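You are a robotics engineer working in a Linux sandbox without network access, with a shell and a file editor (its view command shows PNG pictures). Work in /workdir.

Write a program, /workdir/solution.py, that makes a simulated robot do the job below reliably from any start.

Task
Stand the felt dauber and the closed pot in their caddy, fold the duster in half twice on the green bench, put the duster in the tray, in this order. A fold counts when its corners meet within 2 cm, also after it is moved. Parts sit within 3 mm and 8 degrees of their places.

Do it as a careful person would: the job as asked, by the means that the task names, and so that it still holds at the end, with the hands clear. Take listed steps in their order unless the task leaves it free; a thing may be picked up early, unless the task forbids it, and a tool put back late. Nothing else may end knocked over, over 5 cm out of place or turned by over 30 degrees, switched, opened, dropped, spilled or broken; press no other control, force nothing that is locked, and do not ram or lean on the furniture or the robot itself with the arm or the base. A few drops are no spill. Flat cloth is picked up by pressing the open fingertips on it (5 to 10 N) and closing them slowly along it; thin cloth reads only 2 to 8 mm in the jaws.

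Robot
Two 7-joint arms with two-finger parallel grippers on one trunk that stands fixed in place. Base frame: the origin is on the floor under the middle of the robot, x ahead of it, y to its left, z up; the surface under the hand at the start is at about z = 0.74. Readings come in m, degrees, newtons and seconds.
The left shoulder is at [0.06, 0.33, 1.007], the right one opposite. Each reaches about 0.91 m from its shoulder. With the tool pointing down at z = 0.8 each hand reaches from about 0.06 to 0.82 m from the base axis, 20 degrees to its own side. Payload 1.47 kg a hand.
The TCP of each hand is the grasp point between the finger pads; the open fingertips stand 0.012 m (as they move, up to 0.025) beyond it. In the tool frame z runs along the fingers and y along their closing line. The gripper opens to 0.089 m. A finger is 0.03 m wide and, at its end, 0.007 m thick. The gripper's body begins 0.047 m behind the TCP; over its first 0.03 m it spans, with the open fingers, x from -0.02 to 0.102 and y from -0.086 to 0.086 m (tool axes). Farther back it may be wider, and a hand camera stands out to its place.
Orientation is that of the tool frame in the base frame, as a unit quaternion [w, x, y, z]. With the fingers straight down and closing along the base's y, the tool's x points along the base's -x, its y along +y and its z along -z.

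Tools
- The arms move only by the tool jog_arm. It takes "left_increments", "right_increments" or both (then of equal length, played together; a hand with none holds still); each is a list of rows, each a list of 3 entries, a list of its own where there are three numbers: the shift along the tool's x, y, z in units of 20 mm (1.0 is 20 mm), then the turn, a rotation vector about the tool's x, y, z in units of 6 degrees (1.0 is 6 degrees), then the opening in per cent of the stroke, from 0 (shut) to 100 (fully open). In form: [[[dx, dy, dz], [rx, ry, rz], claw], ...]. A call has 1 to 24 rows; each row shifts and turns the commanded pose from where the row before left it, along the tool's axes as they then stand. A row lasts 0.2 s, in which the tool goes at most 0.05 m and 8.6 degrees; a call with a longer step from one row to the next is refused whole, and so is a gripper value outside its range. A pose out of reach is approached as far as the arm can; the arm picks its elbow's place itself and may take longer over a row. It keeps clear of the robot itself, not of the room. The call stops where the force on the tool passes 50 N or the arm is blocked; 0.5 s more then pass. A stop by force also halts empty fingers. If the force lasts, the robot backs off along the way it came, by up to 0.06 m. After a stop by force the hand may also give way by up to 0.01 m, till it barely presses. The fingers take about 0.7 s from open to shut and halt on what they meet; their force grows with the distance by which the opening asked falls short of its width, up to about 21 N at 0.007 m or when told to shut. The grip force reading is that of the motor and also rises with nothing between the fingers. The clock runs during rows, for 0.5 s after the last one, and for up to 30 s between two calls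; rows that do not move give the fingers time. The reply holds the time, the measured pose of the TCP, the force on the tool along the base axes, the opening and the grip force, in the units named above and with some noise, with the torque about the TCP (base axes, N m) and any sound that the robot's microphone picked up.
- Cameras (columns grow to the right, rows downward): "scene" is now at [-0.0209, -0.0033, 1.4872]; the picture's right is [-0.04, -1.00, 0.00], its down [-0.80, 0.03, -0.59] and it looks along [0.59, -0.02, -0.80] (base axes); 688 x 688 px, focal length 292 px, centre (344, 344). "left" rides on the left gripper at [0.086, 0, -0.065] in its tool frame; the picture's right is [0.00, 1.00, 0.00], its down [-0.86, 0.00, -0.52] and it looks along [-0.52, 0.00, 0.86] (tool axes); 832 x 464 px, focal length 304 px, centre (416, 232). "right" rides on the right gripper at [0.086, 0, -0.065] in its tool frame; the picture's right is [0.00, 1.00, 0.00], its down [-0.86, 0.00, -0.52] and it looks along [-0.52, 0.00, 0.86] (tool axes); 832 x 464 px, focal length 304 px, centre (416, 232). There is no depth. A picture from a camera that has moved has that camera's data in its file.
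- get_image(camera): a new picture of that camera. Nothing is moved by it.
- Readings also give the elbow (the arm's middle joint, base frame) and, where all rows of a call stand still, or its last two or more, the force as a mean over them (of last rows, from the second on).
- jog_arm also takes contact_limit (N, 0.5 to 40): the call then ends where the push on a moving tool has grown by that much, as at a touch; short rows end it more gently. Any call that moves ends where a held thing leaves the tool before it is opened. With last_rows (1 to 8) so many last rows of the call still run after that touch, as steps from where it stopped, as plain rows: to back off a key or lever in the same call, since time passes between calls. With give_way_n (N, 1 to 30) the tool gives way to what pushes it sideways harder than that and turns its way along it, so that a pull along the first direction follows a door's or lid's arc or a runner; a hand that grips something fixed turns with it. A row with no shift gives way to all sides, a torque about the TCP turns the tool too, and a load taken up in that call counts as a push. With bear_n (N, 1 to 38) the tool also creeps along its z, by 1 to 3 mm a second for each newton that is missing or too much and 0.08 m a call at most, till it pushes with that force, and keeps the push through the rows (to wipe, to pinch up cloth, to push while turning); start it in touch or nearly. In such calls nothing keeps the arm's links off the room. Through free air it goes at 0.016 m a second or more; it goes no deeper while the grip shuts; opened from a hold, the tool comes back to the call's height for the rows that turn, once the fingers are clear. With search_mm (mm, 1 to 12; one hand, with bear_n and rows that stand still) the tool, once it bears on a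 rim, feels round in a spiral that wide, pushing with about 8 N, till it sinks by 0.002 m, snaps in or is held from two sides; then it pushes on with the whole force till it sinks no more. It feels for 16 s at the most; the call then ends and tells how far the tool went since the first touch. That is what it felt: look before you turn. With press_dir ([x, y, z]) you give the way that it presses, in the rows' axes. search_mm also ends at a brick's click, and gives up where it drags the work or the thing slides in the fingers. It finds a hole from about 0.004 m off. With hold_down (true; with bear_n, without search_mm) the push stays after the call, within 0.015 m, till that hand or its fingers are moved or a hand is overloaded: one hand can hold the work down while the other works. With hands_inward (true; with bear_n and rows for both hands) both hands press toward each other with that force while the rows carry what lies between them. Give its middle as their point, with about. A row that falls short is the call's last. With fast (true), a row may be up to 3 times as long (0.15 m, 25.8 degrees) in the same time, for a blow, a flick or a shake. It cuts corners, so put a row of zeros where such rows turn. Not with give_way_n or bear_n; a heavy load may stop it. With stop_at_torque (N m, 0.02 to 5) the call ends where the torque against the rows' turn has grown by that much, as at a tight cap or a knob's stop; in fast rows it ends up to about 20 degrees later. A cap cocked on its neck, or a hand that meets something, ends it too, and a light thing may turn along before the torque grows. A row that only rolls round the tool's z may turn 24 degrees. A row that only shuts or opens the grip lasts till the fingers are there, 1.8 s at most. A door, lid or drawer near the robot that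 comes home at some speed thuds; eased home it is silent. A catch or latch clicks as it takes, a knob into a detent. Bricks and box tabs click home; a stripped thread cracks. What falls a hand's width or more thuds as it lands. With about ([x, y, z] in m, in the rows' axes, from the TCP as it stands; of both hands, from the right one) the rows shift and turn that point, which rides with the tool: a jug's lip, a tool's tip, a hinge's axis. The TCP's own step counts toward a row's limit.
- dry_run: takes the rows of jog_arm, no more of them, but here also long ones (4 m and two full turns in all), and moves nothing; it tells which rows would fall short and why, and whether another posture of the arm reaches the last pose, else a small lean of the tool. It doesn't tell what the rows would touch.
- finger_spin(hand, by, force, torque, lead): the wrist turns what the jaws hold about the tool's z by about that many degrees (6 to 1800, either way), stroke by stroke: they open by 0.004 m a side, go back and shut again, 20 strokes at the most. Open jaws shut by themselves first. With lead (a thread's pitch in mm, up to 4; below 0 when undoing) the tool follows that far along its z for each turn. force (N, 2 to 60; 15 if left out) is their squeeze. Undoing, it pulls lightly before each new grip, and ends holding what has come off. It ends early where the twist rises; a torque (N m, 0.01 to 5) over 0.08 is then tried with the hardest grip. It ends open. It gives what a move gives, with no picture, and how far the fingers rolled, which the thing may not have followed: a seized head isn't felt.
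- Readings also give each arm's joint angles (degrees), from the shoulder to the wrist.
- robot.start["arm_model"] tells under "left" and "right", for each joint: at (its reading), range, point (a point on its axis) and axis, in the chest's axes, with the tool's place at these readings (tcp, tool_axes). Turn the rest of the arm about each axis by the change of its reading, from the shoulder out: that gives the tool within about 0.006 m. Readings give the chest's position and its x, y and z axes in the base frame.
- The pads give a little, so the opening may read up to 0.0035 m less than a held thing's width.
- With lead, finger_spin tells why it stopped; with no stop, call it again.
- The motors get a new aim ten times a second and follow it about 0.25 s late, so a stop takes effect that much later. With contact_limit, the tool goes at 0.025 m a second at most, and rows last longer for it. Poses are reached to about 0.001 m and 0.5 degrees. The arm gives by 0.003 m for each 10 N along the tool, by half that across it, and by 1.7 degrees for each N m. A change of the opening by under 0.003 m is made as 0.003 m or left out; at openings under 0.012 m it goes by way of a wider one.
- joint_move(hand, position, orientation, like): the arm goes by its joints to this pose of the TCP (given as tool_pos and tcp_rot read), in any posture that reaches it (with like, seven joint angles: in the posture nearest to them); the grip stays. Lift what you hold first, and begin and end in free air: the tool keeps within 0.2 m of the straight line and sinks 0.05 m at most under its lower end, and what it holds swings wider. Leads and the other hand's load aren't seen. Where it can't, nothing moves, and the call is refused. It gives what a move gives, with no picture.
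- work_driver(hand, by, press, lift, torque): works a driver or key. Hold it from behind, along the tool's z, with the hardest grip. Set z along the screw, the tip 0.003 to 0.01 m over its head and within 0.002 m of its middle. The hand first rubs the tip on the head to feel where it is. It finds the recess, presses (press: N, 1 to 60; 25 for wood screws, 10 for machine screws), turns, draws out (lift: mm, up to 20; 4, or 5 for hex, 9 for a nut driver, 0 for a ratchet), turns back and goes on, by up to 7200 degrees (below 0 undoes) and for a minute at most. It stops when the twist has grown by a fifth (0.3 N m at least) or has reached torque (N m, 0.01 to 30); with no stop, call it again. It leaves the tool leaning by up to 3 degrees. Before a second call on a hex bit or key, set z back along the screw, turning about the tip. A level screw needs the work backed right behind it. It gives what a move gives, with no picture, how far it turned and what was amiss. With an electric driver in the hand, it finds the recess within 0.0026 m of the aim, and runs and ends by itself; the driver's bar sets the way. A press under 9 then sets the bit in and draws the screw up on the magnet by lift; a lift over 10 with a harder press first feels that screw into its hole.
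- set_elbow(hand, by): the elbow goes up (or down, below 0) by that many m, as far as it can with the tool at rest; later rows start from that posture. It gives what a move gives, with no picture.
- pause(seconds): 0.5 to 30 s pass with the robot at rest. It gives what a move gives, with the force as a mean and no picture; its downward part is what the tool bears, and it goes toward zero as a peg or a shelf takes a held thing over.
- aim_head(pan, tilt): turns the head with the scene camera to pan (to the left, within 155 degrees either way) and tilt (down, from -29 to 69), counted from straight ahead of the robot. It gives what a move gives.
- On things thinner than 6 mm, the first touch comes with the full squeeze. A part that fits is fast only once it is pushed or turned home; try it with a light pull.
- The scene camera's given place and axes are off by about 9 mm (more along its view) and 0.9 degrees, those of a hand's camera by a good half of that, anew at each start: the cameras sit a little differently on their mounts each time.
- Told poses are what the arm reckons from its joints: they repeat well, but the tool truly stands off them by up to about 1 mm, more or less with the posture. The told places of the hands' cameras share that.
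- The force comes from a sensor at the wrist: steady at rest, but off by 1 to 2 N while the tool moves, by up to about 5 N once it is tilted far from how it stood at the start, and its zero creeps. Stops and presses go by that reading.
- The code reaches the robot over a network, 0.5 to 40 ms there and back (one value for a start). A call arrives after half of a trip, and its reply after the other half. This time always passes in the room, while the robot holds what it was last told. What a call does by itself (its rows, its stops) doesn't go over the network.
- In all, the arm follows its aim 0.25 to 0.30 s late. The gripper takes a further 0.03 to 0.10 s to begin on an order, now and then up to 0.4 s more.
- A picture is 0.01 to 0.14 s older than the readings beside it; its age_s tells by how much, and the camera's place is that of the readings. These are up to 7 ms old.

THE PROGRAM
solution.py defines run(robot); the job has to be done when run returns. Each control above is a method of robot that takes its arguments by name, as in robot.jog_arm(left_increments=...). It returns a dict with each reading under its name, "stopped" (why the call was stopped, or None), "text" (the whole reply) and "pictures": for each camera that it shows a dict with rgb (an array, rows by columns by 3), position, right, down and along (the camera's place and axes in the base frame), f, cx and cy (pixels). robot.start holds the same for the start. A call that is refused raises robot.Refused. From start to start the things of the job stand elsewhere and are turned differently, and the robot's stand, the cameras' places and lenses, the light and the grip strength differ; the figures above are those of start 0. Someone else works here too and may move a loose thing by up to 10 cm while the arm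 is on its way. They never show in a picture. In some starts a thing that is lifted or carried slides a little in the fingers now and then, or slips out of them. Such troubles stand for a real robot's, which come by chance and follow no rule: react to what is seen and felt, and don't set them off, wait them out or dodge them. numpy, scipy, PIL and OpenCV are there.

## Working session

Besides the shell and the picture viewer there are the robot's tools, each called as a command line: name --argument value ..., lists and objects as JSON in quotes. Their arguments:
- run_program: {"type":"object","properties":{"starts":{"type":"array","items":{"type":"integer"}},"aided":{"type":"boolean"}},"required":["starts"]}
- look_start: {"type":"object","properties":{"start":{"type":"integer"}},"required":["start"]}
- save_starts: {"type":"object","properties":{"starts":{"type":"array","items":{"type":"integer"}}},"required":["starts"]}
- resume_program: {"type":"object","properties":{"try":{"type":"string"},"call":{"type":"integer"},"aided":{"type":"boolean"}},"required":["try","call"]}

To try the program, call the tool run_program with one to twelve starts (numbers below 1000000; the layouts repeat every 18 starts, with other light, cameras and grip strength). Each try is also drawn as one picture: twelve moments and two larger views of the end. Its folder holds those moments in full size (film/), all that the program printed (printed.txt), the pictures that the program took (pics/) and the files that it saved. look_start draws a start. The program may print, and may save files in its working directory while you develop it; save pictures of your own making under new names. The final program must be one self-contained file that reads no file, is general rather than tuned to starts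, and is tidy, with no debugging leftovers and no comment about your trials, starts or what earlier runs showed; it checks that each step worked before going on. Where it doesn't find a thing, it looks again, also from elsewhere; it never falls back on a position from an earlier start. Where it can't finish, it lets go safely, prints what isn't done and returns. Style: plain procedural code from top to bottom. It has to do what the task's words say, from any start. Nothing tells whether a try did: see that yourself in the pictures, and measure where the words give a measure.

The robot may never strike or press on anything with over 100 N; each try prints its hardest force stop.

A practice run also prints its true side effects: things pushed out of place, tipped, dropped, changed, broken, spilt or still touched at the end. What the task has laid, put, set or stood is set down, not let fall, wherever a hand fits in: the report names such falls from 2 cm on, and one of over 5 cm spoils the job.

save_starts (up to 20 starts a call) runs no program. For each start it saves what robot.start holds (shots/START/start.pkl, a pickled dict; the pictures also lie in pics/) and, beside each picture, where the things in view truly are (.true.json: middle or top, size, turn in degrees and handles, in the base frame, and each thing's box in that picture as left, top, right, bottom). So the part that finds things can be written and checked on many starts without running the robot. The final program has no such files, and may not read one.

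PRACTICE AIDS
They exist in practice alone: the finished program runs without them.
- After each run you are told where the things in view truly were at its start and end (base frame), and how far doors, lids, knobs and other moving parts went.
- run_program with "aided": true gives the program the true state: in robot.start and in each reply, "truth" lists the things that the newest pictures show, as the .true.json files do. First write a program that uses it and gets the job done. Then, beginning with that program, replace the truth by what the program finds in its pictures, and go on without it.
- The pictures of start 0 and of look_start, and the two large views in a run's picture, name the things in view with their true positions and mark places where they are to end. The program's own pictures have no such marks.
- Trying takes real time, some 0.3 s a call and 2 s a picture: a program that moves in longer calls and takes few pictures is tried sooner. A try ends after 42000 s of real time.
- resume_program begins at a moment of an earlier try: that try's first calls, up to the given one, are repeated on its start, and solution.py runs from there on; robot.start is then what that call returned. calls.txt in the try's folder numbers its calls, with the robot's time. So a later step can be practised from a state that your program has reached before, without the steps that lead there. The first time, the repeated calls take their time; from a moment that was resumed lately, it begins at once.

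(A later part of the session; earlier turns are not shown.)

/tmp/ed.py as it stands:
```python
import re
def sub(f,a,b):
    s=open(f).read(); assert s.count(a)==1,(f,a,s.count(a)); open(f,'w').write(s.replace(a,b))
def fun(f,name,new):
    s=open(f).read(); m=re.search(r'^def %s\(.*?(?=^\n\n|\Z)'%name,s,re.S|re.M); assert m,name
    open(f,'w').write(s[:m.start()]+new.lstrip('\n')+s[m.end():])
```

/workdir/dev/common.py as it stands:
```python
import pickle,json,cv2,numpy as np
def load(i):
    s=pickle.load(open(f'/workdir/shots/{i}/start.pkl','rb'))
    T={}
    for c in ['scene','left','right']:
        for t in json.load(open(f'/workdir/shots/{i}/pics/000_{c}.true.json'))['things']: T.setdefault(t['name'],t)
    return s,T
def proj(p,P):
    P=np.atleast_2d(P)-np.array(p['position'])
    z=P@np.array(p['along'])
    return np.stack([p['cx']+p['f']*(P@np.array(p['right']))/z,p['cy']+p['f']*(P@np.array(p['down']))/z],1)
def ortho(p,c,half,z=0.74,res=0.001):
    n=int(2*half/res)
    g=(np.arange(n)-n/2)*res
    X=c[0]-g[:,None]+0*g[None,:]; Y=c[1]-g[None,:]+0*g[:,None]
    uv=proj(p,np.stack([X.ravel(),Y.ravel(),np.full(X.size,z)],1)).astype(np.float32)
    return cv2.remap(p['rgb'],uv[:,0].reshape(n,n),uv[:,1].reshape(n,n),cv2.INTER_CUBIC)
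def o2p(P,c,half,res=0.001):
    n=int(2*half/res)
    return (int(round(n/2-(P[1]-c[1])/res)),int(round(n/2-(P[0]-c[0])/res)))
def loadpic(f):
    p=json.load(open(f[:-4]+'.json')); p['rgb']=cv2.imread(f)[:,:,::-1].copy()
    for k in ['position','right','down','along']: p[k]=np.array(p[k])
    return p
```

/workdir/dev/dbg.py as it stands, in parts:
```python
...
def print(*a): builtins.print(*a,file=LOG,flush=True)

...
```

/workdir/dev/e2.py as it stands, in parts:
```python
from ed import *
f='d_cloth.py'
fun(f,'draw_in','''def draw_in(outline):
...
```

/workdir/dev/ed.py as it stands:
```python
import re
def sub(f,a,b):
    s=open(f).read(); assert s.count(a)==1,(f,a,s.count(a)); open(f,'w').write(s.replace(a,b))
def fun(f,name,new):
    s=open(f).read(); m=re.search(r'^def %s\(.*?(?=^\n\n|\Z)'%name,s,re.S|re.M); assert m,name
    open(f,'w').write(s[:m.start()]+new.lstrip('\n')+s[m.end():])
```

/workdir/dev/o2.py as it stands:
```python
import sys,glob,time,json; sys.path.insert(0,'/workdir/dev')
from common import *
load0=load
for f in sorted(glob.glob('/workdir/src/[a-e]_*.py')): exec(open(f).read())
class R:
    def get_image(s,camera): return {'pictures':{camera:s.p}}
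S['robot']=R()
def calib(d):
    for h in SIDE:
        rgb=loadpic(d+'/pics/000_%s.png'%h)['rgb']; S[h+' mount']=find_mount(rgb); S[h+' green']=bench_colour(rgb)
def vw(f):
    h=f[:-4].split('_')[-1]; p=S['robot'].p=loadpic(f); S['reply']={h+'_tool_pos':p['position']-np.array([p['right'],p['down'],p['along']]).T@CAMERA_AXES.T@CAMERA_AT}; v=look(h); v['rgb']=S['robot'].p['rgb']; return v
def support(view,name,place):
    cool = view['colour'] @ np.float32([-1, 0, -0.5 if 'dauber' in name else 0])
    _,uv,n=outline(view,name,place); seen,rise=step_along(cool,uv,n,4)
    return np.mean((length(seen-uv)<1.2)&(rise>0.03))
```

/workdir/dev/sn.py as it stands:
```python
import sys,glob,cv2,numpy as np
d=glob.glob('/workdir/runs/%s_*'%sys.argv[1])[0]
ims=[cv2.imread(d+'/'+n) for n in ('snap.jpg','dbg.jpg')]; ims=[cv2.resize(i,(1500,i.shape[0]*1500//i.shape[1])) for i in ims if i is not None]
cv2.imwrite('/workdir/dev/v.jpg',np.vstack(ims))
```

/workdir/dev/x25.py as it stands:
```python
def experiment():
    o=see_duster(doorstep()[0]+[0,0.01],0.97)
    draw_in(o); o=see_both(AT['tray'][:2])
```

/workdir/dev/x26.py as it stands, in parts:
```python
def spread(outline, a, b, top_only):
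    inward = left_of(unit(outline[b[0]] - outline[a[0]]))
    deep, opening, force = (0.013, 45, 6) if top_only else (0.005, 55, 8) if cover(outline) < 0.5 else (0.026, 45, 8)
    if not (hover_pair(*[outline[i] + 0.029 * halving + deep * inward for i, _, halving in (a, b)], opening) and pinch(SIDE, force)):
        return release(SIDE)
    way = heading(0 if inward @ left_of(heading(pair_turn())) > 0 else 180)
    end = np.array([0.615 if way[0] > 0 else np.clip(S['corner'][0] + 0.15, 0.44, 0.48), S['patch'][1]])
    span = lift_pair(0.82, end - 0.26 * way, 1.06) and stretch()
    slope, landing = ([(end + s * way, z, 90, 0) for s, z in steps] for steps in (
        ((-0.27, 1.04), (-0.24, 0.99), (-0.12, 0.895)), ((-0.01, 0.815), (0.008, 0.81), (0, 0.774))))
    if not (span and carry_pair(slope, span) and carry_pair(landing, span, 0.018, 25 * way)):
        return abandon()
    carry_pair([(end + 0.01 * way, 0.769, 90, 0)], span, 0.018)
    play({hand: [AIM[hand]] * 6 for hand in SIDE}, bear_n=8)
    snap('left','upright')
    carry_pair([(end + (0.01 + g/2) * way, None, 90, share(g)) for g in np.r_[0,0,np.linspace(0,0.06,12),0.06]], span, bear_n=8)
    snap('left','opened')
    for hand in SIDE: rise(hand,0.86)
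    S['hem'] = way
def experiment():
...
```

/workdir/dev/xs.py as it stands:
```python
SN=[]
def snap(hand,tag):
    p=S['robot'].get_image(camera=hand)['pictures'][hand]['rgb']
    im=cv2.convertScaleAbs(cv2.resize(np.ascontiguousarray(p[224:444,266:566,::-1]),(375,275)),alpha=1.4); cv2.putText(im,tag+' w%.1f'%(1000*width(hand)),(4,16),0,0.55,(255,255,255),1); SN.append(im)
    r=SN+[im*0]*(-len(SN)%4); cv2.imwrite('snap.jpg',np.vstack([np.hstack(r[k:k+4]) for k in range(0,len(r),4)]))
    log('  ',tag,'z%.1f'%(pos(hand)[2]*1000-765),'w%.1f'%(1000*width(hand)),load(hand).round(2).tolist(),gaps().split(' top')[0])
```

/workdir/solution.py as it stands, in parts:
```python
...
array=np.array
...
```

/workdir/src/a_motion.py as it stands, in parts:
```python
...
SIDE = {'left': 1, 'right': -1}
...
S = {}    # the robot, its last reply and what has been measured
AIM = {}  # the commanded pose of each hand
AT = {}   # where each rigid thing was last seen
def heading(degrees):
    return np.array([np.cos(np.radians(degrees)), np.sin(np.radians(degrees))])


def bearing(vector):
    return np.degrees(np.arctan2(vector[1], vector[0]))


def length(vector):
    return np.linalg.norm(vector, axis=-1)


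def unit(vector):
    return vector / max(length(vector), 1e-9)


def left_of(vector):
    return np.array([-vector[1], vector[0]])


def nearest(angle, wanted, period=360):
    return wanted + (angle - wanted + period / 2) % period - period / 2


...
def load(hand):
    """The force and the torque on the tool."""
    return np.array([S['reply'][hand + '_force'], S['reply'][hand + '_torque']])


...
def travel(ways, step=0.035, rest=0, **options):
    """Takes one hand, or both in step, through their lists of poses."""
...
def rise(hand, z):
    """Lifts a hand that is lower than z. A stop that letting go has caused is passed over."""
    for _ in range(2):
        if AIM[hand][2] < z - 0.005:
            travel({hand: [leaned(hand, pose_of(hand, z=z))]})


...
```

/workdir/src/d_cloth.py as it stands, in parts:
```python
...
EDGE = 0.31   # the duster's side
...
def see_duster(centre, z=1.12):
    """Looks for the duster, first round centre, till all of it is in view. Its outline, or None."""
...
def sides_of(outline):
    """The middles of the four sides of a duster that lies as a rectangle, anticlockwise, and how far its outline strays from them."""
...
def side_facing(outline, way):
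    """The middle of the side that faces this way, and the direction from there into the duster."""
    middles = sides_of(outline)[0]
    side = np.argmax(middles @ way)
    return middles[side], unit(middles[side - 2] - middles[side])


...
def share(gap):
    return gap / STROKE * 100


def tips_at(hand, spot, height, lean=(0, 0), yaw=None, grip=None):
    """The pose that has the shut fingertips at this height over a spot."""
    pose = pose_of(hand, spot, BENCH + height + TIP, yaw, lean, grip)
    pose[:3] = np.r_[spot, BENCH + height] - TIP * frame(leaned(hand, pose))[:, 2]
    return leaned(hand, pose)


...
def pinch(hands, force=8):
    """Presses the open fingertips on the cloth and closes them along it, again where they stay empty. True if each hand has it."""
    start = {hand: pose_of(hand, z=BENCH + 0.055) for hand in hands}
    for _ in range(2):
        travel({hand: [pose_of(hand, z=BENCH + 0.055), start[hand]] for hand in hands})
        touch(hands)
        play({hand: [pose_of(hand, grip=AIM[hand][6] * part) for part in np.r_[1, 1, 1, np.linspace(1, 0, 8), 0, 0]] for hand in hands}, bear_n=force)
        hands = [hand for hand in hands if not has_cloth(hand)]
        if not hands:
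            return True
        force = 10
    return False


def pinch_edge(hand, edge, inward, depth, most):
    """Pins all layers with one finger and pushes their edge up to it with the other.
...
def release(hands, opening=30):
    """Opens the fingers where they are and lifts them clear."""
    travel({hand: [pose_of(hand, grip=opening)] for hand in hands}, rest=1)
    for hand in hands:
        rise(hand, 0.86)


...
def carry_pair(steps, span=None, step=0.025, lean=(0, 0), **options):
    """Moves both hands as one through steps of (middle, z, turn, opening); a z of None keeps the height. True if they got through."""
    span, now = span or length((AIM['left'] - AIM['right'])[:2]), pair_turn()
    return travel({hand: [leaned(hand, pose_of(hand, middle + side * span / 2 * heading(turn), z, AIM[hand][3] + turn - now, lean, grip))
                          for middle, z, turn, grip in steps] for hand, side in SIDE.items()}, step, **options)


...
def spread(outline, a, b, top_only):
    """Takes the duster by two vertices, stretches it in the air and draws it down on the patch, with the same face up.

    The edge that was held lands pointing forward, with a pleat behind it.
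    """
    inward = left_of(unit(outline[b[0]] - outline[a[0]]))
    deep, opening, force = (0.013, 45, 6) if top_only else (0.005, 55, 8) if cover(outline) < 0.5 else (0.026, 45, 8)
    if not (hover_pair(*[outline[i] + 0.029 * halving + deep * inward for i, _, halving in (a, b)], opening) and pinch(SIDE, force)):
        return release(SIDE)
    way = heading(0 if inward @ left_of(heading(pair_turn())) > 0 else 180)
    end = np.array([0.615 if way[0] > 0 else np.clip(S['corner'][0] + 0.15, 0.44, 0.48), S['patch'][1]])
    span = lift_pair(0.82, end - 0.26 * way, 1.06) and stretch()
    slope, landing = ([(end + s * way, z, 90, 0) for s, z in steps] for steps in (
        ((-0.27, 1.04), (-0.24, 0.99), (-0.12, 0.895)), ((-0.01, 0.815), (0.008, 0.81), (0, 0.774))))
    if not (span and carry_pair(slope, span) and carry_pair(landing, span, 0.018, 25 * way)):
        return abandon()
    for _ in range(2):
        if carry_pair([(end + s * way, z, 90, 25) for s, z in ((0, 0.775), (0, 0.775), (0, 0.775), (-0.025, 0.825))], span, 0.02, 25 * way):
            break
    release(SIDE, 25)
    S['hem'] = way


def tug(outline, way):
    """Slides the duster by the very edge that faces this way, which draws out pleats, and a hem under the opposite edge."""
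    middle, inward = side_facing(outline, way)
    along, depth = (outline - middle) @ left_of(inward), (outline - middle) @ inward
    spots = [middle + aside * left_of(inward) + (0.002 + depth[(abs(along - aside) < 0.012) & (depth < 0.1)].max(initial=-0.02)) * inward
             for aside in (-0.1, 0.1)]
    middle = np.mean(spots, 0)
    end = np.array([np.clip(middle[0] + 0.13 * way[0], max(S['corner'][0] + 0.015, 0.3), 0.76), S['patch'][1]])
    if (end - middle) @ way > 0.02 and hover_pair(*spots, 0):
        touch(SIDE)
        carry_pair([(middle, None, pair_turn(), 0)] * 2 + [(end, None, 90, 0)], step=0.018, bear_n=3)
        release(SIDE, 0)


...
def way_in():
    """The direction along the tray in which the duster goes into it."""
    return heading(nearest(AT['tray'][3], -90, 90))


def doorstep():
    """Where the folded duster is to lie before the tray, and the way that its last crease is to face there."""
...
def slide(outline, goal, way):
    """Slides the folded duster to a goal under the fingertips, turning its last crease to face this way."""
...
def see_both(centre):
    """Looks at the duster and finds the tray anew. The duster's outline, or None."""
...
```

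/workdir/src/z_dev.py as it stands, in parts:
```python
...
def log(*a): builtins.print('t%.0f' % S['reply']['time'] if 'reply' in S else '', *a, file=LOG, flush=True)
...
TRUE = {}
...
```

View /workdir/dev/v.jpg

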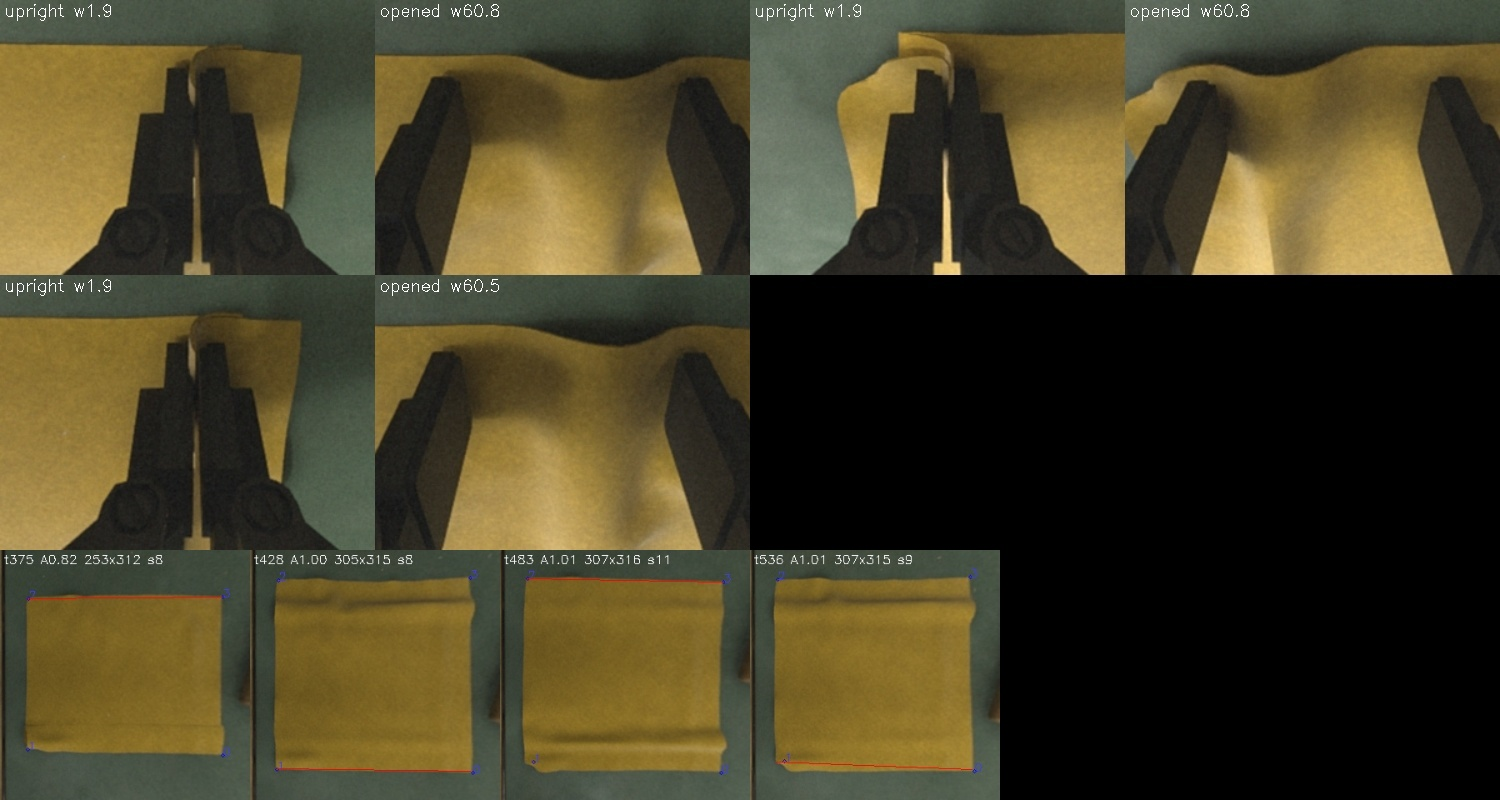

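```bash
cd /workdir/src; cat > ../dev/e1.py <<'EOF'
from ed import *
sub('d_cloth.py', "(0.002 + depth[", "(0.005 + depth[")
sub('d_cloth.py', """    for _ in range(2):
        if carry_pair([(end + s * way, z, 90, 25) for s, z in ((0, 0.775), (0, 0.775), (0, 0.775), (-0.025, 0.825))], span, 0.02, 25 * way):
            break
    release(SIDE, 25)
    S['hem'] = way
""", """    carry_pair([(end + 0.01 * way, 0.769, 90, 0)], span, 0.018)
    carry_pair([(end + 0.01 * way, None, 90, 0)] * 6, span, bear_n=8)
    gaps = np.r_[0, 0, np.linspace(0, 0.07, 14), 0.07]
    carry_pair([(end + (0.01 + gap / 2) * way, None, 90, share(gap)) for gap in gaps], span, bear_n=8)
    release(SIDE, share(gaps[-1]))
    S['hem'] = way
""")
sub('d_cloth.py', """    The edge that was held lands pointing forward, with a pleat behind it.
""", """    The edge that was held lands pointing forward, and the fingers open while they press on it, which undoes their pleat.
""")
EOF
PYTHONPATH=../dev python3 ../dev/e1.py; cd ..; python3 dev/resume.py 087_start90 14 x25.py
```

```text
['351 644.7 s get_image\n']
```

resume_program --try "087_start90" --call 351 --aided true

```text
start 90: the program ran to its end; ended at 687 s after 24 calls; force stops 0; side effects: none; picture: runs/091_start90/film.png
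truly, at the start (base frame, m): caddy middle [0.496, -0.263, 0.748], turned -86.0 degrees; turned pot middle [0.501, -0.103, 0.759], turned -87.0 degrees; turned lid middle [0.41, -0.083, 0.756], turned -51.0 degrees; felt dauber middle [0.403, -0.231, 0.767], turned -127.0 degrees; duster middle [0.547, 0.089, 0.759], its own corners [[0.579, 0.126, 0.743], [0.646, 0.093, 0.761], [0.447, 0.03, 0.741], [0.511, 0.157, 0.744]], 25% lying open; green bench top [0.69, -0.37, 0.74], turned 180.0 degrees; tray top [0.69, -0.236, 0.745], turned -115.0 degrees; maple pillar middle [0.462, -0.423, 0.822], turned -90.0 degrees; maple pillar middle [0.462, -0.471, 0.822], turned -90.0 degrees; red candle middle [0.408, -0.423, 0.78], turned -90.0 degrees; maple pillar middle [0.462, -0.519, 0.822], turned -90.0 degrees; red candle middle [0.408, -0.471, 0.78], turned -90.0 degrees; maple pillar middle [0.462, -0.567, 0.822], turned -90.0 degrees; red candle middle [0.408, -0.519, 0.78], turned -90.0 degrees; pillar rack middle [0.435, -0.495, 0.752], turned -90.0 degrees; red candle middle [0.408, -0.567, 0.78], turned -90.0 degrees
truly, at the end (base frame, m): caddy middle [0.497, -0.264, 0.748], turned -86.0 degrees; turned pot middle [0.495, -0.236, 0.763], turned -87.0 degrees; turned lid middle [0.496, -0.235, 0.79], turned -52.0 degrees; felt dauber middle [0.5, -0.306, 0.771], turned -126.0 degrees; duster middle [0.667, -0.22, 0.753], its own corners [[0.73, -0.145, 0.763], [0.726, -0.143, 0.766], [0.726, -0.146, 0.764], [0.737, -0.154, 0.759]], 23% lying open; green bench top [0.69, -0.37, 0.74], turned 180.0 degrees; tray top [0.69, -0.236, 0.745], turned -115.0 degrees; tray middle [0.69, -0.236, 0.755], turned -115.0 degrees; postal carton back bottom flap middle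 [0.441, 0.6, 0.751], turned to 0.0 degrees (shut 90.0, open 0.0); postal carton back wall middle [0.53, 0.6, 0.751], turned to 178.0 degrees (shut 90.0, open 0.0); maple pillar middle [0.462, -0.423, 0.822], turned -90.0 degrees; vane wheel middle [0.628, -0.48, 0.763], turned -90.0 degrees; red tape gun middle [0.554, 0.4, 0.769], turned 0.0 degrees; postal carton back top flap middle [0.619, 0.6, 0.751], turned to 0.0 degrees (shut 90.0, open 0.0); postal carton front bottom flap middle [0.441, 0.75, 0.742], turned to 0.0 degrees (shut 90.0, open 0.0); postal carton left bottom flap middle [0.445, 0.78, 0.748], turned to 0.0 degrees (shut 90.0, open 0.0)
truly, parts that move: postal carton back bottom flap turns from 90 (shut) to 0 (open) degrees: 0 at the start, 0 to 0 on the way, 0 at the end; postal carton right bottom flap turns from 90 (shut) to 0 (open) degrees: -0 at the start, -0 to -0 on the way, -0 at the end; postal carton back wall turns from 90 (shut) to 0 (open) degrees: 178 at the start, 178 to 178 on the way, 178 at the end; postal carton right wall turns from 90 (shut) to 0 (open) degrees: 2 at the start, 2 to 2 on the way, 2 at the end; postal carton back top flap turns from 90 (shut) to 0 (open) degrees: 0 at the start, 0 to 0 on the way, 0 at the end; postal carton front bottom flap turns from 90 (shut) to 0 (open) degrees: 0 at the start, 0 to 0 on the way, 0 at the end; postal carton left bottom flap turns from 90 (shut) to 0 (open) degrees: 0 at the start, 0 to 0 on the way, 0 at the end; postal carton left wall turns from 90 (shut) to 0 (open) degrees: 2 at the start, 2 to 2 on the way, 2 at the end
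```

```bash
cd /workdir; python3 dev/resume.py 087_start91 9 x25.py
```

```text
['269 484.8 s get_image\n']
```

resume_program --try "087_start91" --call 269 --aided true

```text
start 91: the program ran to its end; ended at 524 s after 23 calls; force stops 0; side effects: none; picture: runs/092_start91/film.png
truly, at the start (base frame, m): caddy middle [0.397, -0.249, 0.748], turned -96.0 degrees; turned pot middle [0.304, -0.088, 0.759], turned -106.0 degrees; turned lid middle [0.295, -0.236, 0.756], turned -151.0 degrees; felt dauber middle [0.398, -0.358, 0.767], turned 32.0 degrees; duster middle [0.403, 0.031, 0.756], its own corners [[0.436, 0.053, 0.741], [0.491, -0.007, 0.764], [0.294, -0.011, 0.741], [0.383, 0.107, 0.741]], 26% lying open; green bench top [0.59, -0.37, 0.74], turned 180.0 degrees; tray top [0.581, -0.246, 0.745], turned -82.0 degrees; maple pillar middle [0.362, -0.423, 0.822], turned -90.0 degrees; maple pillar middle [0.362, -0.471, 0.822], turned -90.0 degrees; maple pillar middle [0.362, -0.519, 0.822], turned -90.0 degrees; maple pillar middle [0.362, -0.567, 0.822], turned -90.0 degrees; vane wheel middle [0.528, -0.48, 0.763], turned -90.0 degrees; red candle middle [0.308, -0.423, 0.78], turned -90.0 degrees; pillar rack middle [0.335, -0.495, 0.752], turned -90.0 degrees; tray middle [0.581, -0.246, 0.755], turned -82.0 degrees; pyramid base middle [0.495, -0.69, 0.755], turned -90.0 degrees
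truly, at the end (base frame, m): caddy middle [0.397, -0.248, 0.748], turned -96.0 degrees; turned pot middle [0.4, -0.22, 0.763], turned -105.0 degrees; turned lid middle [0.401, -0.22, 0.79], turned -147.0 degrees; felt dauber middle [0.394, -0.291, 0.771], turned 32.0 degrees; duster middle [0.567, -0.241, 0.749], its own corners [[0.598, -0.143, 0.762], [0.603, -0.144, 0.761], [0.596, -0.143, 0.762], [0.617, -0.162, 0.755]], 26% lying open; green bench top [0.59, -0.37, 0.74], turned 180.0 degrees; tray top [0.581, -0.246, 0.745], turned -82.0 degrees; tray middle [0.581, -0.246, 0.755], turned -82.0 degrees; postal carton back wall middle [0.43, 0.6, 0.751], turned to 178.0 degrees (shut 90.0, open 0.0); postal carton back bottom flap middle [0.341, 0.6, 0.751], turned to 0.0 degrees (shut 90.0, open 0.0); postal carton back top flap middle [0.519, 0.6, 0.751], turned to 0.0 degrees (shut 90.0, open 0.0); red tape gun middle [0.454, 0.4, 0.769], turned 0.0 degrees; maple pillar middle [0.362, -0.423, 0.822], turned -90.0 degrees; vane wheel middle [0.528, -0.48, 0.763], turned -90.0 degrees; maple pillar middle [0.362, -0.471, 0.822], turned -90.0 degrees; postal carton front bottom flap middle [0.341, 0.75, 0.742], turned to 0.0 degrees (shut 90.0, open 0.0)
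truly, parts that move: postal carton back wall turns from 90 (shut) to 0 (open) degrees: 178 at the start, 178 to 178 on the way, 178 at the end; postal carton back bottom flap turns from 90 (shut) to 0 (open) degrees: 0 at the start, 0 to 0 on the way, 0 at the end; postal carton back top flap turns from 90 (shut) to 0 (open) degrees: 0 at the start, 0 to 0 on the way, 0 at the end; postal carton front bottom flap turns from 90 (shut) to 0 (open) degrees: 0 at the start, 0 to 0 on the way, 0 at the end; postal carton left wall turns from 90 (shut) to 0 (open) degrees: 2 at the start, 2 to 2 on the way, 2 at the end; postal carton left bottom flap turns from 90 (shut) to 0 (open) degrees: 0 at the start, 0 to 0 on the way, 0 at the end; postal carton left top flap turns from 90 (shut) to 0 (open) degrees: 0 at the start, 0 to 0 on the way, 0 at the end
```

```bash
cd /workdir; cat runs/09[12]*/log.txt | cut -c1-120; cat > dev/dd.py <<'EOF'
# dd.py RUN.. : the tiles of several resumed runs side by side
import sys,glob,cv2,numpy as np
T=[]
for r in sys.argv[1:]:
    im=cv2.imread(glob.glob('/workdir/runs/%s_*/dbg.jpg'%r)[0])
    for k in range(im.shape[0]//300*6):
        t=im[k//6*300:k//6*300+300,k%6*300:k%6*300+300].copy()
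        if t.mean()>8: t=cv2.convertScaleAbs(t,alpha=1.25); cv2.putText(t,'%s:%d'%(r,k),(4,294),0,0.55,(0,255,255),1); T.append(t)
n=min(6,len(T)); T+=[T[0]*0]*(-len(T)%n)
cv2.imwrite('/workdir/dev/v.jpg',np.vstack([np.hstack(T[i:i+n]) for i in range(0,len(T),n)]))
EOF
python3 dev/dd.py 091 092
```

```text
t647 T A0.26 158x160 s3 st1,1 gap 13 top 25 (789 109 1)(785 112 1)(788 109 3)(792 105 9)
t670  pinch_edge True d50 w3.9>3.9 gap 12
t680 DRAW_IN  
t687 T A0.26 160x164 s39 gap 17 top 60 (730 -145 23)(726 -143 26)(726 -146 24)(737 -154 19)
t687  find tray (690 -235) 65 sc0.90 err(0 1) 
t487 T A0.27 161x161 s6 st14,1 gap 18 top 19 (609 75 1)(615 68 2)(609 71 2)(617 60 7)
t507  pinch_edge True d50 w2.7>2.7 gap 17
t518 DRAW_IN  
t524 T A0.29 164x175 s15 st30,12 gap 29 top 34 (598 -143 22)(603 -144 21)(596 -143 22)(617 -162 15)
t524  find tray (581 -244) 8 sc0.94 err(-0 2) 
```

View /workdir/dev/v.jpg

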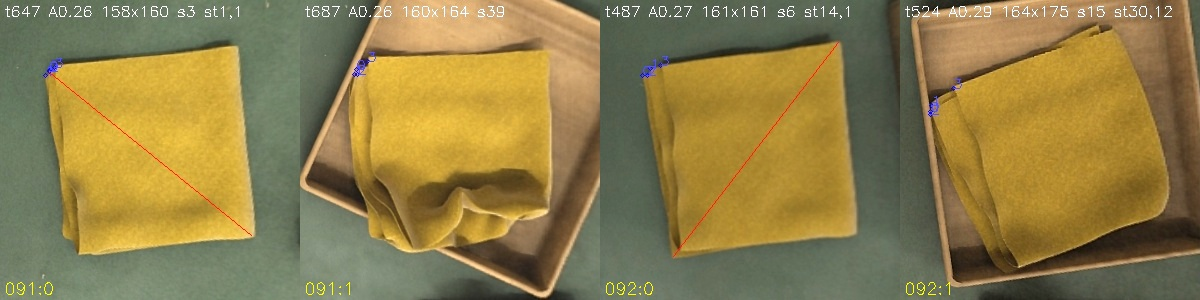

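```bash
cd /workdir/dev; grep -n "pinch_edge(" x*.py | cut -c1-190; grep -n "pinch_edge(" ../src_bak*/d_cloth.py | cut -c1-190
```

```text
x10.py:7:def pinch_edge(hand, edge, inward, depth, least, most):
x17.py:12:    thickness = pinch_edge('right', edge, inward, 0.05, 0.02)
x18.py:12:    thickness = pinch_edge('right', edge, inward, 0.05, 0.02)
x19.py:12:    thickness = pinch_edge('right', edge, inward, 0.05, 0.02)
x22.py:14:    pinch_edge('right', corner, inward, depth, 0.03); offs('pinched', -inward); snap('right','pinched')
x23.py:14:    pinch_edge('right', corner, inward, depth, 0.03); offs('pinched', -inward); snap('right','pinched')
x4.py:16:    pinch_edge('right', middles[crease], inward, depth, thick); snap('right','pinched')
x5.py:16:    pinch_edge('right', middles[crease], inward, depth, thick); snap('right','pinched')
x5.py:32:        pinch_edge('left',a,w,0.042,0.0015,shut); mark('pinched')
x6.py:16:    pinch_edge('right', middles[crease], inward, depth, thick); snap('right','pinched')
x7.py:16:    pinch_edge('right', middles[crease], inward, depth, thick); snap('right','pinched')
x9.py:16:    pinch_edge('right', middles[crease], inward, depth, thick); snap('right','pinched')
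x9.py:136:    pinch_edge(hand,m[k],-w,depth,0.003); rel(hand,w,'pinched%.0f'%(1000*depth)); snap(hand,'pinched')
x9.py:147:def pinch_edge(hand, edge, inward, depth, thickness, force=10, shut=0, rows=8):
x9.py:176:    pinch_edge(hand, start, way, depth, thick, force, shut); snap(hand,'pinched')
x9.py:202:    pinch_edge('right', middles[crease], inward, depth, thick); snap('right','pinched')
x9.py:218:    pinch_edge(hand, middles[k]+off*left_of(inward), inward, depth, thick); snap(hand,'pinched'); rel(hand,-inward,'pinched')
x9.py:243:    pinch_edge(hand, middles[k]+off*left_of(inward), inward, depth, thick); snap(hand,'pinched'); rel(hand,-inward,'pinched')
x9.py:261:def pinch_edge(hand, edge, inward, depth, thickness, force=10, shut=0, rows=8, want=0.5):
x9.py:290:    pinch_edge(hand, m[k], inward, depth, 0,want=0.6); snap(hand,'pinched'); rel(hand,way,'pinched')
xc.py:16:    pinch_edge('right', middles[crease], inward, depth, thick); snap('right','pinched')
xc.py:136:    pinch_edge(hand,m[k],-w,depth,0.003); rel(hand,w,'pinched%.0f'%(1000*depth)); snap(hand,'pinched')
xc.py:147:def pinch_edge(hand, edge, inward, depth, thickness, force=10, shut=0, rows=8):
xc.py:176:    pinch_edge(hand, start, way, depth, thick, force, shut); snap(hand,'pinched')
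xc.py:202:    pinch_edge('right', middles[crease], inward, depth, thick); snap('right','pinched')
xc.py:218:    pinch_edge(hand, middles[k]+off*left_of(inward), inward, depth, thick); snap(hand,'pinched'); rel(hand,-inward,'pinched')
xc.py:243:    pinch_edge(hand, middles[k]+off*left_of(inward), inward, depth, thick); snap(hand,'pinched'); rel(hand,-inward,'pinched')
xc.py:261:def pinch_edge(hand, edge, inward, depth, thickness, force=10, shut=0, rows=8, want=0.5):
xc.py:290:    pinch_edge(hand, m[k], inward, depth, 0,want=0.6); snap(hand,'pinched'); rel(hand,way,'pinched')
../src_bak1/d_cloth.py:138:def pinch_edge(hand, edge, inward, depth, thickness, shut=0):
../src_bak1/d_cloth.py:266:    if not pinch_edge('left', start, way, depth, 0.0015, S.get('shut', 0)):
../src_bak1/d_cloth.py:317:    if not pinch_edge('right', middles[crease], inward, 0.05, 0.003):
../src_bak2/d_cloth.py:162:def pinch_edge(hand, edge, inward, depth, least):
../src_bak2/d_cloth.py:324:    if not pinch_edge('left', start, way, depth, 0.0045):
../src_bak2/d_cloth.py:407:    if not pinch_edge('right', edge, inward, 0.05, 0.009):
../src_bak3/d_cloth.py:195:def pinch_edge(hand, edge, inward, depth, most):
../src_bak3/d_cloth.py:381:    thickness = pinch_edge('left', start, way, depth, 0.0078)
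../src_bak3/d_cloth.py:493:    thickness = pinch_edge('right', edge, inward, 0.05, 0.02)
../src_bak4/d_cloth.py:199:def pinch_edge(hand, edge, inward, depth, most):
../src_bak4/d_cloth.py:390:    thickness = pinch_edge('left', start, way, depth, 0.0078)
../src_bak4/d_cloth.py:504:    thickness = pinch_edge('right', edge, inward, 0.05, 0.02)
../src_bak5/d_cloth.py:199:def pinch_edge(hand, edge, inward, depth, most):
../src_bak5/d_cloth.py:373:    thickness = pinch_edge('left', start, way, depth, 0.0078)
../src_bak5/d_cloth.py:488:    if not pinch_edge('right', middle + inward * ((outline - middle) @ inward).min(), inward, 0.05, 0.02):
```

```bash
cd /workdir; cat > dev/x27.py <<'EOF'
def lift_in(outline, depth=0.045, quarter=0):
    inward = -unit(side_facing(outline, S['crease'])[1] + side_facing(outline, -left_of(S['crease']))[1])
    middle = sides_of(outline)[0].mean(0)
    if not pinch_edge('right', middle + inward * ((outline - middle) @ inward).min(), inward, depth, 0.02):
        return
    snap('right','pinched')
    start, hang = AIM['right'][:2], EDGE / 2 ** 0.5 + 0.005 - depth
    travel({'right': [tips_at('right', start + s * inward, h) for s, h in ((0, 0.02), (0.04, 0.1), (0.1, 0.19), (0.12, 0.25))]}, 0.02)
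    snap('right','hung')
    outward = heading(bearing(way_in()) + 135 + 90 * quarter)
    yaw = AIM['right'][3] + nearest(bearing(outward) - bearing(-inward), 0)
    foot = AT['tray'][:2] - 0.112 * outward
    travel({'right': [tips_at('right', foot - 0.015 * outward, 0.25, yaw=yaw)]}, 0.025, rest=3)
    snap('right','over')
    travel({'right': [tips_at('right', foot + s * hang * outward, 0.005 + h * hang, -lean * outward) for s, h, lean in ((-0.08, 1.08, 0), (0.17, 0.9, 5), (0.45, 0.68, 10), (0.72, 0.42, 15), (0.92, 0.2, 20), (1, 0.08, 20))]}, 0.015)
    snap('right','laid')
    for s, height in ((0.008, 0.019), (0.03, 0.06)):
        travel({'right': [tips_at('right', foot + (hang + s) * outward, height, -20 * outward, grip=30)]}, 0.015, rest=3)
        snap('right','open')
    rise('right', 0.86)
    S['crease'] = heading(bearing(outward) - 135)
def experiment():
    o=see_duster(doorstep()[0]+[0,0.01],0.97)
    lift_in(o); o=see_both(AT['tray'][:2])
EOF
cat dev/xs.py dev/x27.py > dev/xb.py; python3 dev/resume.py 087_start91 9 xb.py
```

```text
['269 484.8 s get_image\n']
```

resume_program --try "087_start91" --call 269 --aided true

```text
start 91: the program ran to its end; ended at 532 s after 31 calls; force stops 0; side effects: none; picture: runs/093_start91/film.png
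truly, at the start (base frame, m): caddy middle [0.397, -0.249, 0.748], turned -96.0 degrees; turned pot middle [0.304, -0.088, 0.759], turned -106.0 degrees; turned lid middle [0.295, -0.236, 0.756], turned -151.0 degrees; felt dauber middle [0.398, -0.358, 0.767], turned 32.0 degrees; duster middle [0.403, 0.031, 0.756], its own corners [[0.436, 0.053, 0.741], [0.491, -0.007, 0.764], [0.294, -0.011, 0.741], [0.383, 0.107, 0.741]], 26% lying open; green bench top [0.59, -0.37, 0.74], turned 180.0 degrees; tray top [0.581, -0.246, 0.745], turned -82.0 degrees; maple pillar middle [0.362, -0.423, 0.822], turned -90.0 degrees; maple pillar middle [0.362, -0.471, 0.822], turned -90.0 degrees; maple pillar middle [0.362, -0.519, 0.822], turned -90.0 degrees; maple pillar middle [0.362, -0.567, 0.822], turned -90.0 degrees; vane wheel middle [0.528, -0.48, 0.763], turned -90.0 degrees; red candle middle [0.308, -0.423, 0.78], turned -90.0 degrees; pillar rack middle [0.335, -0.495, 0.752], turned -90.0 degrees; tray middle [0.581, -0.246, 0.755], turned -82.0 degrees; pyramid base middle [0.495, -0.69, 0.755], turned -90.0 degrees
truly, at the end (base frame, m): caddy middle [0.397, -0.248, 0.748], turned -96.0 degrees; turned pot middle [0.4, -0.22, 0.763], turned -105.0 degrees; turned lid middle [0.401, -0.22, 0.79], turned -147.0 degrees; felt dauber middle [0.394, -0.291, 0.771], turned 32.0 degrees; duster middle [0.577, -0.258, 0.756], its own corners [[0.65, -0.229, 0.747], [0.632, -0.18, 0.751], [0.636, -0.169, 0.761], [0.642, -0.185, 0.768]], 25% lying open; green bench top [0.59, -0.37, 0.74], turned 180.0 degrees; tray top [0.581, -0.246, 0.745], turned -82.0 degrees; tray middle [0.581, -0.246, 0.755], turned -82.0 degrees; postal carton back wall middle [0.43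, 0.6, 0.751], turned to 178.0 degrees (shut 90.0, open 0.0); postal carton back bottom flap middle [0.341, 0.6, 0.751], turned to 0.0 degrees (shut 90.0, open 0.0); postal carton back top flap middle [0.519, 0.6, 0.751], turned to 0.0 degrees (shut 90.0, open 0.0); red tape gun middle [0.454, 0.4, 0.769], turned 0.0 degrees; maple pillar middle [0.362, -0.423, 0.822], turned -90.0 degrees; vane wheel middle [0.528, -0.48, 0.763], turned -90.0 degrees; maple pillar middle [0.362, -0.471, 0.822], turned -90.0 degrees; postal carton front bottom flap middle [0.341, 0.75, 0.742], turned to 0.0 degrees (shut 90.0, open 0.0)
truly, parts that move: postal carton back wall turns from 90 (shut) to 0 (open) degrees: 178 at the start, 178 to 178 on the way, 178 at the end; postal carton back bottom flap turns from 90 (shut) to 0 (open) degrees: 0 at the start, 0 to 0 on the way, 0 at the end; postal carton back top flap turns from 90 (shut) to 0 (open) degrees: 0 at the start, 0 to 0 on the way, 0 at the end; postal carton left wall turns from 90 (shut) to 0 (open) degrees: 2 at the start, 2 to 2 on the way, 2 at the end; postal carton left top flap turns from 90 (shut) to 0 (open) degrees: 0 at the start, 0 to 0 on the way, 0 at the end; postal carton right wall turns from 90 (shut) to 0 (open) degrees: 2 at the start, 2 to 2 on the way, 2 at the end; postal carton right bottom flap turns from 90 (shut) to 0 (open) degrees: -0 at the start, -0 to -0 on the way, -0 at the end; postal carton front top flap turns from 90 (shut) to 0 (open) degrees: 0 at the start, 0 to 0 on the way, 0 at the end
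```

```bash
cd /workdir; cat runs/093*/log.txt | cut -c1-150; python3 dev/sn.py 093
```

```text
t487 T A0.27 160x161 s6 st14,2 gap 18 top 19 (609 75 1)(615 68 2)(609 71 2)(617 60 7)
t509  pinch_edge True d45 w2.7>2.7 gap 34
t509    pinched z1.5 w2.7 [[0.0, -0.6, 10.4], [0.05, -0.04, 0.02]] gap 34
t513    hung z242.5 w2.7 [[-0.8, -0.8, -0.5], [0.12, -0.11, -0.01]] gap 13,13
t517    over z244.3 w2.7 [[-0.6, -0.6, -0.4], [0.08, -0.08, -0.01]] gap 13,13
t522    laid z10.7 w2.7 [[-0.6, -1.3, 0.5], [0.2, -0.08, -0.02]] gap 56
t523    open z10.0 w26.9 [[-0.6, -0.9, -0.1], [0.13, -0.08, -0.01]] gap 62
t525    open z50.7 w26.9 [[-0.4, -1.1, -0.2], [0.15, -0.05, -0.03]] gap 63
t532 T A0.30 158x189 s60 
t532  find tray (581 -244) 8 sc0.89 err(-0 2) 
```

View /workdir/dev/v.jpg

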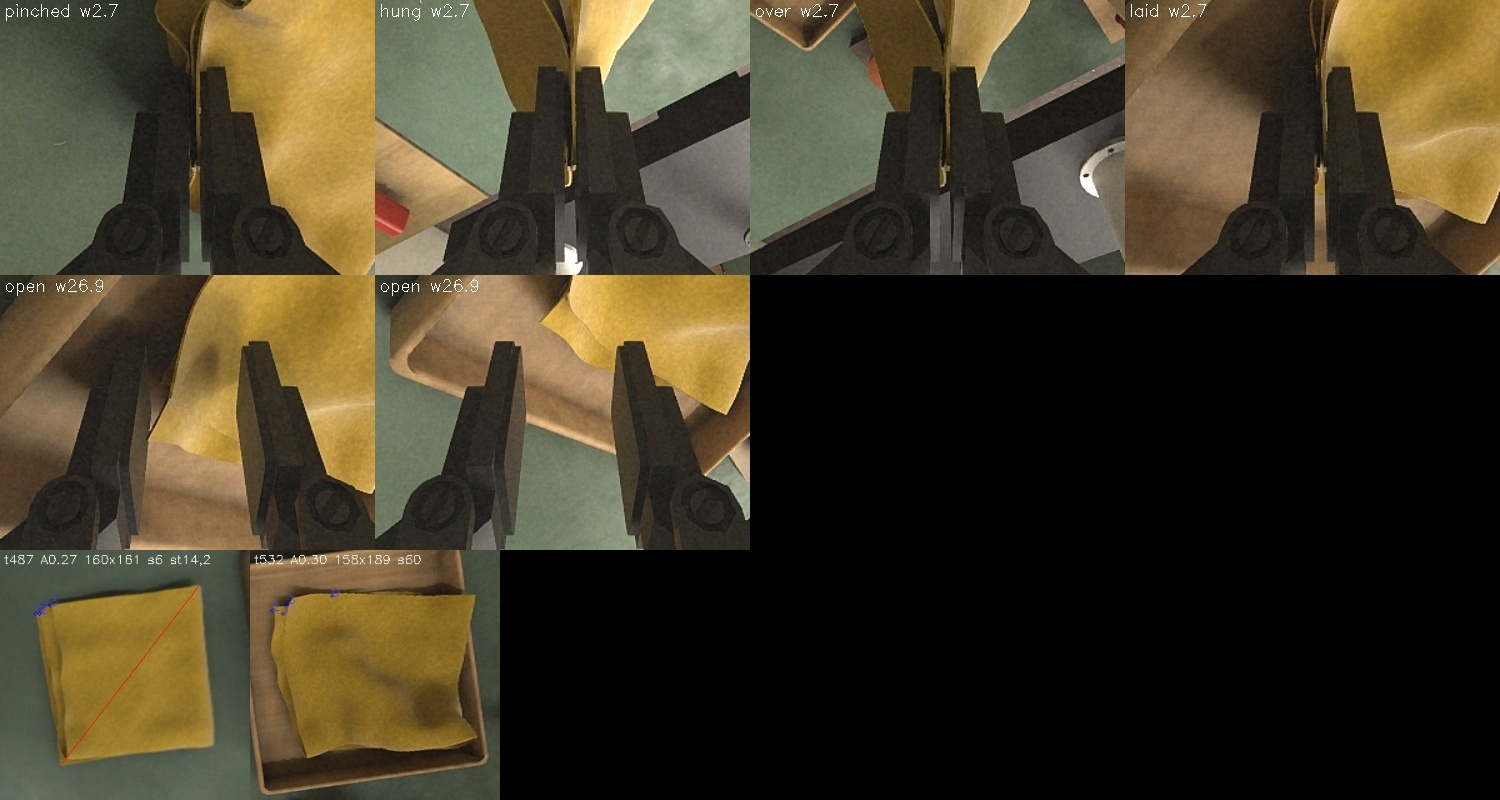

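```bash
cd /workdir/dev; cat o2.py | head -30; python3 - <<'EOF'
import json,glob,numpy as np
for s in range(18):
    T={}
    for f in glob.glob('/workdir/shots/%d/pics/*.true.json'%s):
        j=json.load(open(f)); j=j.get('things',j) if isinstance(j,dict) else j
        for t in j: T.setdefault(t['name'],t)
    tr=T['tray']; c=T['caddy']; p=np.array((tr.get('top') or tr['centre'])[:2]); q=np.array(c['centre'][:2])
    a=[v for k,v in tr.items() if 'turn' in k or 'yaw' in k][0]; b=[v for k,v in c.items() if 'turn' in k or 'yaw' in k][0]
    print(s,p,a,(q-p).round(3),b, c.get('size'))
EOF
```

```text
import sys,glob,time,json; sys.path.insert(0,'/workdir/dev')
from common import *
load0=load
for f in sorted(glob.glob('/workdir/src/[a-e]_*.py')): exec(open(f).read())
class R:
    def get_image(s,camera): return {'pictures':{camera:s.p}}
S['robot']=R()
def calib(d):
    for h in SIDE:
        rgb=loadpic(d+'/pics/000_%s.png'%h)['rgb']; S[h+' mount']=find_mount(rgb); S[h+' green']=bench_colour(rgb)
def vw(f):
    h=f[:-4].split('_')[-1]; p=S['robot'].p=loadpic(f); S['reply']={h+'_tool_pos':p['position']-np.array([p['right'],p['down'],p['along']]).T@CAMERA_AXES.T@CAMERA_AT}; v=look(h); v['rgb']=S['robot'].p['rgb']; return v
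def support(view,name,place):
    cool = view['colour'] @ np.float32([-1, 0, -0.5 if 'dauber' in name else 0])
    _,uv,n=outline(view,name,place); seen,rise=step_along(cool,uv,n,4)
    return np.mean((length(seen-uv)<1.2)&(rise>0.03))
0 [ 0.69  -0.236] -115.0 [-0.194 -0.027] -86.0 [0.135, 0.068, 0.016]
1 [ 0.581 -0.246] -82.0 [-0.184 -0.003] -96.0 [0.135, 0.068, 0.016]
2 [ 0.649 -0.207] -81.0 [-0.189 -0.038] -75.0 [0.135, 0.068, 0.016]
3 [ 0.589 -0.086] -80.0 [-0.189 -0.014] -90.0 [0.135, 0.068, 0.016]
4 [ 0.699 -0.222] -75.0 [-0.181 -0.059] -90.0 [0.135, 0.068, 0.016]
5 [ 0.707 -0.244] -70.0 [-0.196 -0.022] -82.0 [0.135, 0.068, 0.016]
6 [ 0.704 -0.176] -94.0 [-0.202  0.049] -113.0 [0.135, 0.068, 0.016]
7 [ 0.563 -0.161] -93.0 [-0.224  0.103] 94.0 [0.135, 0.068, 0.016]
8 [ 0.739 -0.306] -83.0 [-0.184 -0.029] -90.0 [0.135, 0.068, 0.016]
9 [ 0.726 -0.149] -101.0 [-0.176 -0.001] -90.0 [0.135, 0.068, 0.016]
10 [ 0.647 -0.24 ] -88.0 [-0.178 -0.016] -92.0 [0.135, 0.068, 0.016]
11 [ 0.54  -0.164] -68.0 [-0.205  0.023] -95.0 [0.135, 0.068, 0.016]
12 [ 0.554 -0.215] -93.0 [-0.192  0.024] -90.0 [0.135, 0.068, 0.016]
13 [ 0.554 -0.174] -108.0 [-0.192 -0.08 ] -96.0 [0.135, 0.068, 0.016]
14 [ 0.576 -0.152] -98.0 [-0.197 -0.046] -100.0 [0.135, 0.068, 0.016]
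15 [ 0.633 -0.104] -96.0 [-0.195 -0.042] -92.0 [0.135, 0.068, 0.016]
16 [ 0.642 -0.118] -76.0 [-0.199 -0.028] -100.0 [0.135, 0.068, 0.016]
17 [ 0.646 -0.225] -66.0 [-0.2   -0.013] -93.0 [0.135, 0.068, 0.016]
```

```bash
cd /workdir; cat > dev/x28.py <<'EOF'
def offs(tag):
    C=np.array(TRUE['duster']['own_corners']); log('  ',tag,gaps())
def draw_sym(outline, d, top=0.06):
    inward = unit(side_facing(outline, S['crease'])[1] + side_facing(outline, -left_of(S['crease']))[1])
    middle = sides_of(outline)[0].mean(0)
    if not pinch_edge('right', middle + inward * ((outline - middle) @ inward).min(), inward, 0.05, 0.02):
        return
    start, end = AIM['right'][:2], AT['tray'][:2] + 0.068 * heading(d)
    yaw, turn = AIM['right'][3], nearest(d - bearing(-inward), 0)
    path = [tips_at('right', start, 0.02), tips_at('right', start, top)]
    for part in np.linspace(0, 1, 9)[1:]:
        height = np.interp((1 - part) * length(end - start), [0, 0.04, 0.1], [0.022, 0.045, top])
        path.append(tips_at('right', start + part * (end - start), height, yaw=yaw + turn * part))
    travel({'right': path[:5]}, 0.015); offs('mid')
    travel({'right': path[5:]}, 0.015); offs('end')
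    for s, height in ((0.015, 0.022), (0.03, 0.06)):
        travel({'right': [tips_at('right', end + s * heading(d), height, grip=45)]}, 0.015, rest=3)
    rise('right', 0.86)
    S['crease'] = heading(d + 45)
def experiment():
    o=see_duster(doorstep()[0]+[0,0.01],0.97)
    d=bearing(way_in())+(45 if bearing(way_in())<-95 else -45)
    goal=AT['tray'][:2]-0.295*heading(d)
    slide(o,goal,heading(d+45)); o=see_duster(goal,0.97)
    draw_sym(o,d); o=see_both(AT['tray'][:2])
EOF
python3 dev/resume.py 087_start91 9 x28.py
```

```text
['269 484.8 s get_image\n']
```

resume_program --try "087_start91" --call 269 --aided true

```text
start 91: the program ran to its end; ended at 555 s after 38 calls; force stops 0; side effects: none; picture: runs/094_start91/film.png
truly, at the start (base frame, m): caddy middle [0.397, -0.249, 0.748], turned -96.0 degrees; turned pot middle [0.304, -0.088, 0.759], turned -106.0 degrees; turned lid middle [0.295, -0.236, 0.756], turned -151.0 degrees; felt dauber middle [0.398, -0.358, 0.767], turned 32.0 degrees; duster middle [0.403, 0.031, 0.756], its own corners [[0.436, 0.053, 0.741], [0.491, -0.007, 0.764], [0.294, -0.011, 0.741], [0.383, 0.107, 0.741]], 26% lying open; green bench top [0.59, -0.37, 0.74], turned 180.0 degrees; tray top [0.581, -0.246, 0.745], turned -82.0 degrees; maple pillar middle [0.362, -0.423, 0.822], turned -90.0 degrees; maple pillar middle [0.362, -0.471, 0.822], turned -90.0 degrees; maple pillar middle [0.362, -0.519, 0.822], turned -90.0 degrees; maple pillar middle [0.362, -0.567, 0.822], turned -90.0 degrees; vane wheel middle [0.528, -0.48, 0.763], turned -90.0 degrees; red candle middle [0.308, -0.423, 0.78], turned -90.0 degrees; pillar rack middle [0.335, -0.495, 0.752], turned -90.0 degrees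; tray middle [0.581, -0.246, 0.755], turned -82.0 degrees; pyramid base middle [0.495, -0.69, 0.755], turned -90.0 degrees
truly, at the end (base frame, m): caddy middle [0.397, -0.248, 0.748], turned -96.0 degrees; turned pot middle [0.4, -0.22, 0.763], turned -105.0 degrees; turned lid middle [0.401, -0.22, 0.79], turned -147.0 degrees; felt dauber middle [0.394, -0.291, 0.771], turned 32.0 degrees; duster middle [0.569, -0.248, 0.75], its own corners [[0.625, -0.156, 0.746], [0.626, -0.162, 0.747], [0.618, -0.159, 0.747], [0.629, -0.171, 0.752]], 24% lying open; green bench top [0.59, -0.37, 0.74], turned 180.0 degrees; tray top [0.581, -0.246, 0.745], turned -82.0 degrees; tray middle [0.581, -0.246, 0.755], turned -82.0 degrees; postal carton back wall middle [0.43, 0.6, 0.751], turned to 178.0 degrees (shut 90.0, open 0.0); postal carton back bottom flap middle [0.341, 0.6, 0.751], turned to 0.0 degrees (shut 90.0, open 0.0); postal carton back top flap middle [0.519, 0.6, 0.751], turned to 0.0 degrees (shut 90.0, open 0.0); red tape gun middle [0.454, 0.4, 0.769], turned 0.0 degrees; maple pillar middle [0.362, -0.423, 0.822], turned -90.0 degrees; vane wheel middle [0.528, -0.48, 0.763], turned -90.0 degrees; maple pillar middle [0.362, -0.471, 0.822], turned -90.0 degrees; postal carton front bottom flap middle [0.341, 0.75, 0.742], turned to 0.0 degrees (shut 90.0, open 0.0)
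truly, parts that move: postal carton back wall turns from 90 (shut) to 0 (open) degrees: 178 at the start, 178 to 178 on the way, 178 at the end; postal carton back bottom flap turns from 90 (shut) to 0 (open) degrees: 0 at the start, 0 to 0 on the way, 0 at the end; postal carton back top flap turns from 90 (shut) to 0 (open) degrees: 0 at the start, 0 to 0 on the way, 0 at the end; postal carton left wall turns from 90 (shut) to 0 (open) degrees: 2 at the start, 2 to 2 on the way, 2 at the end; postal carton left top flap turns from 90 (shut) to 0 (open) degrees: 0 at the start, 0 to 0 on the way, 0 at the end; postal carton front bottom flap turns from 90 (shut) to 0 (open) degrees: 0 at the start, 0 to 0 on the way, 0 at the end
```

```bash
cd /workdir; python3 dev/resume.py 087_start90 14 x28.py
```

```text
['351 644.7 s get_image\n']
```

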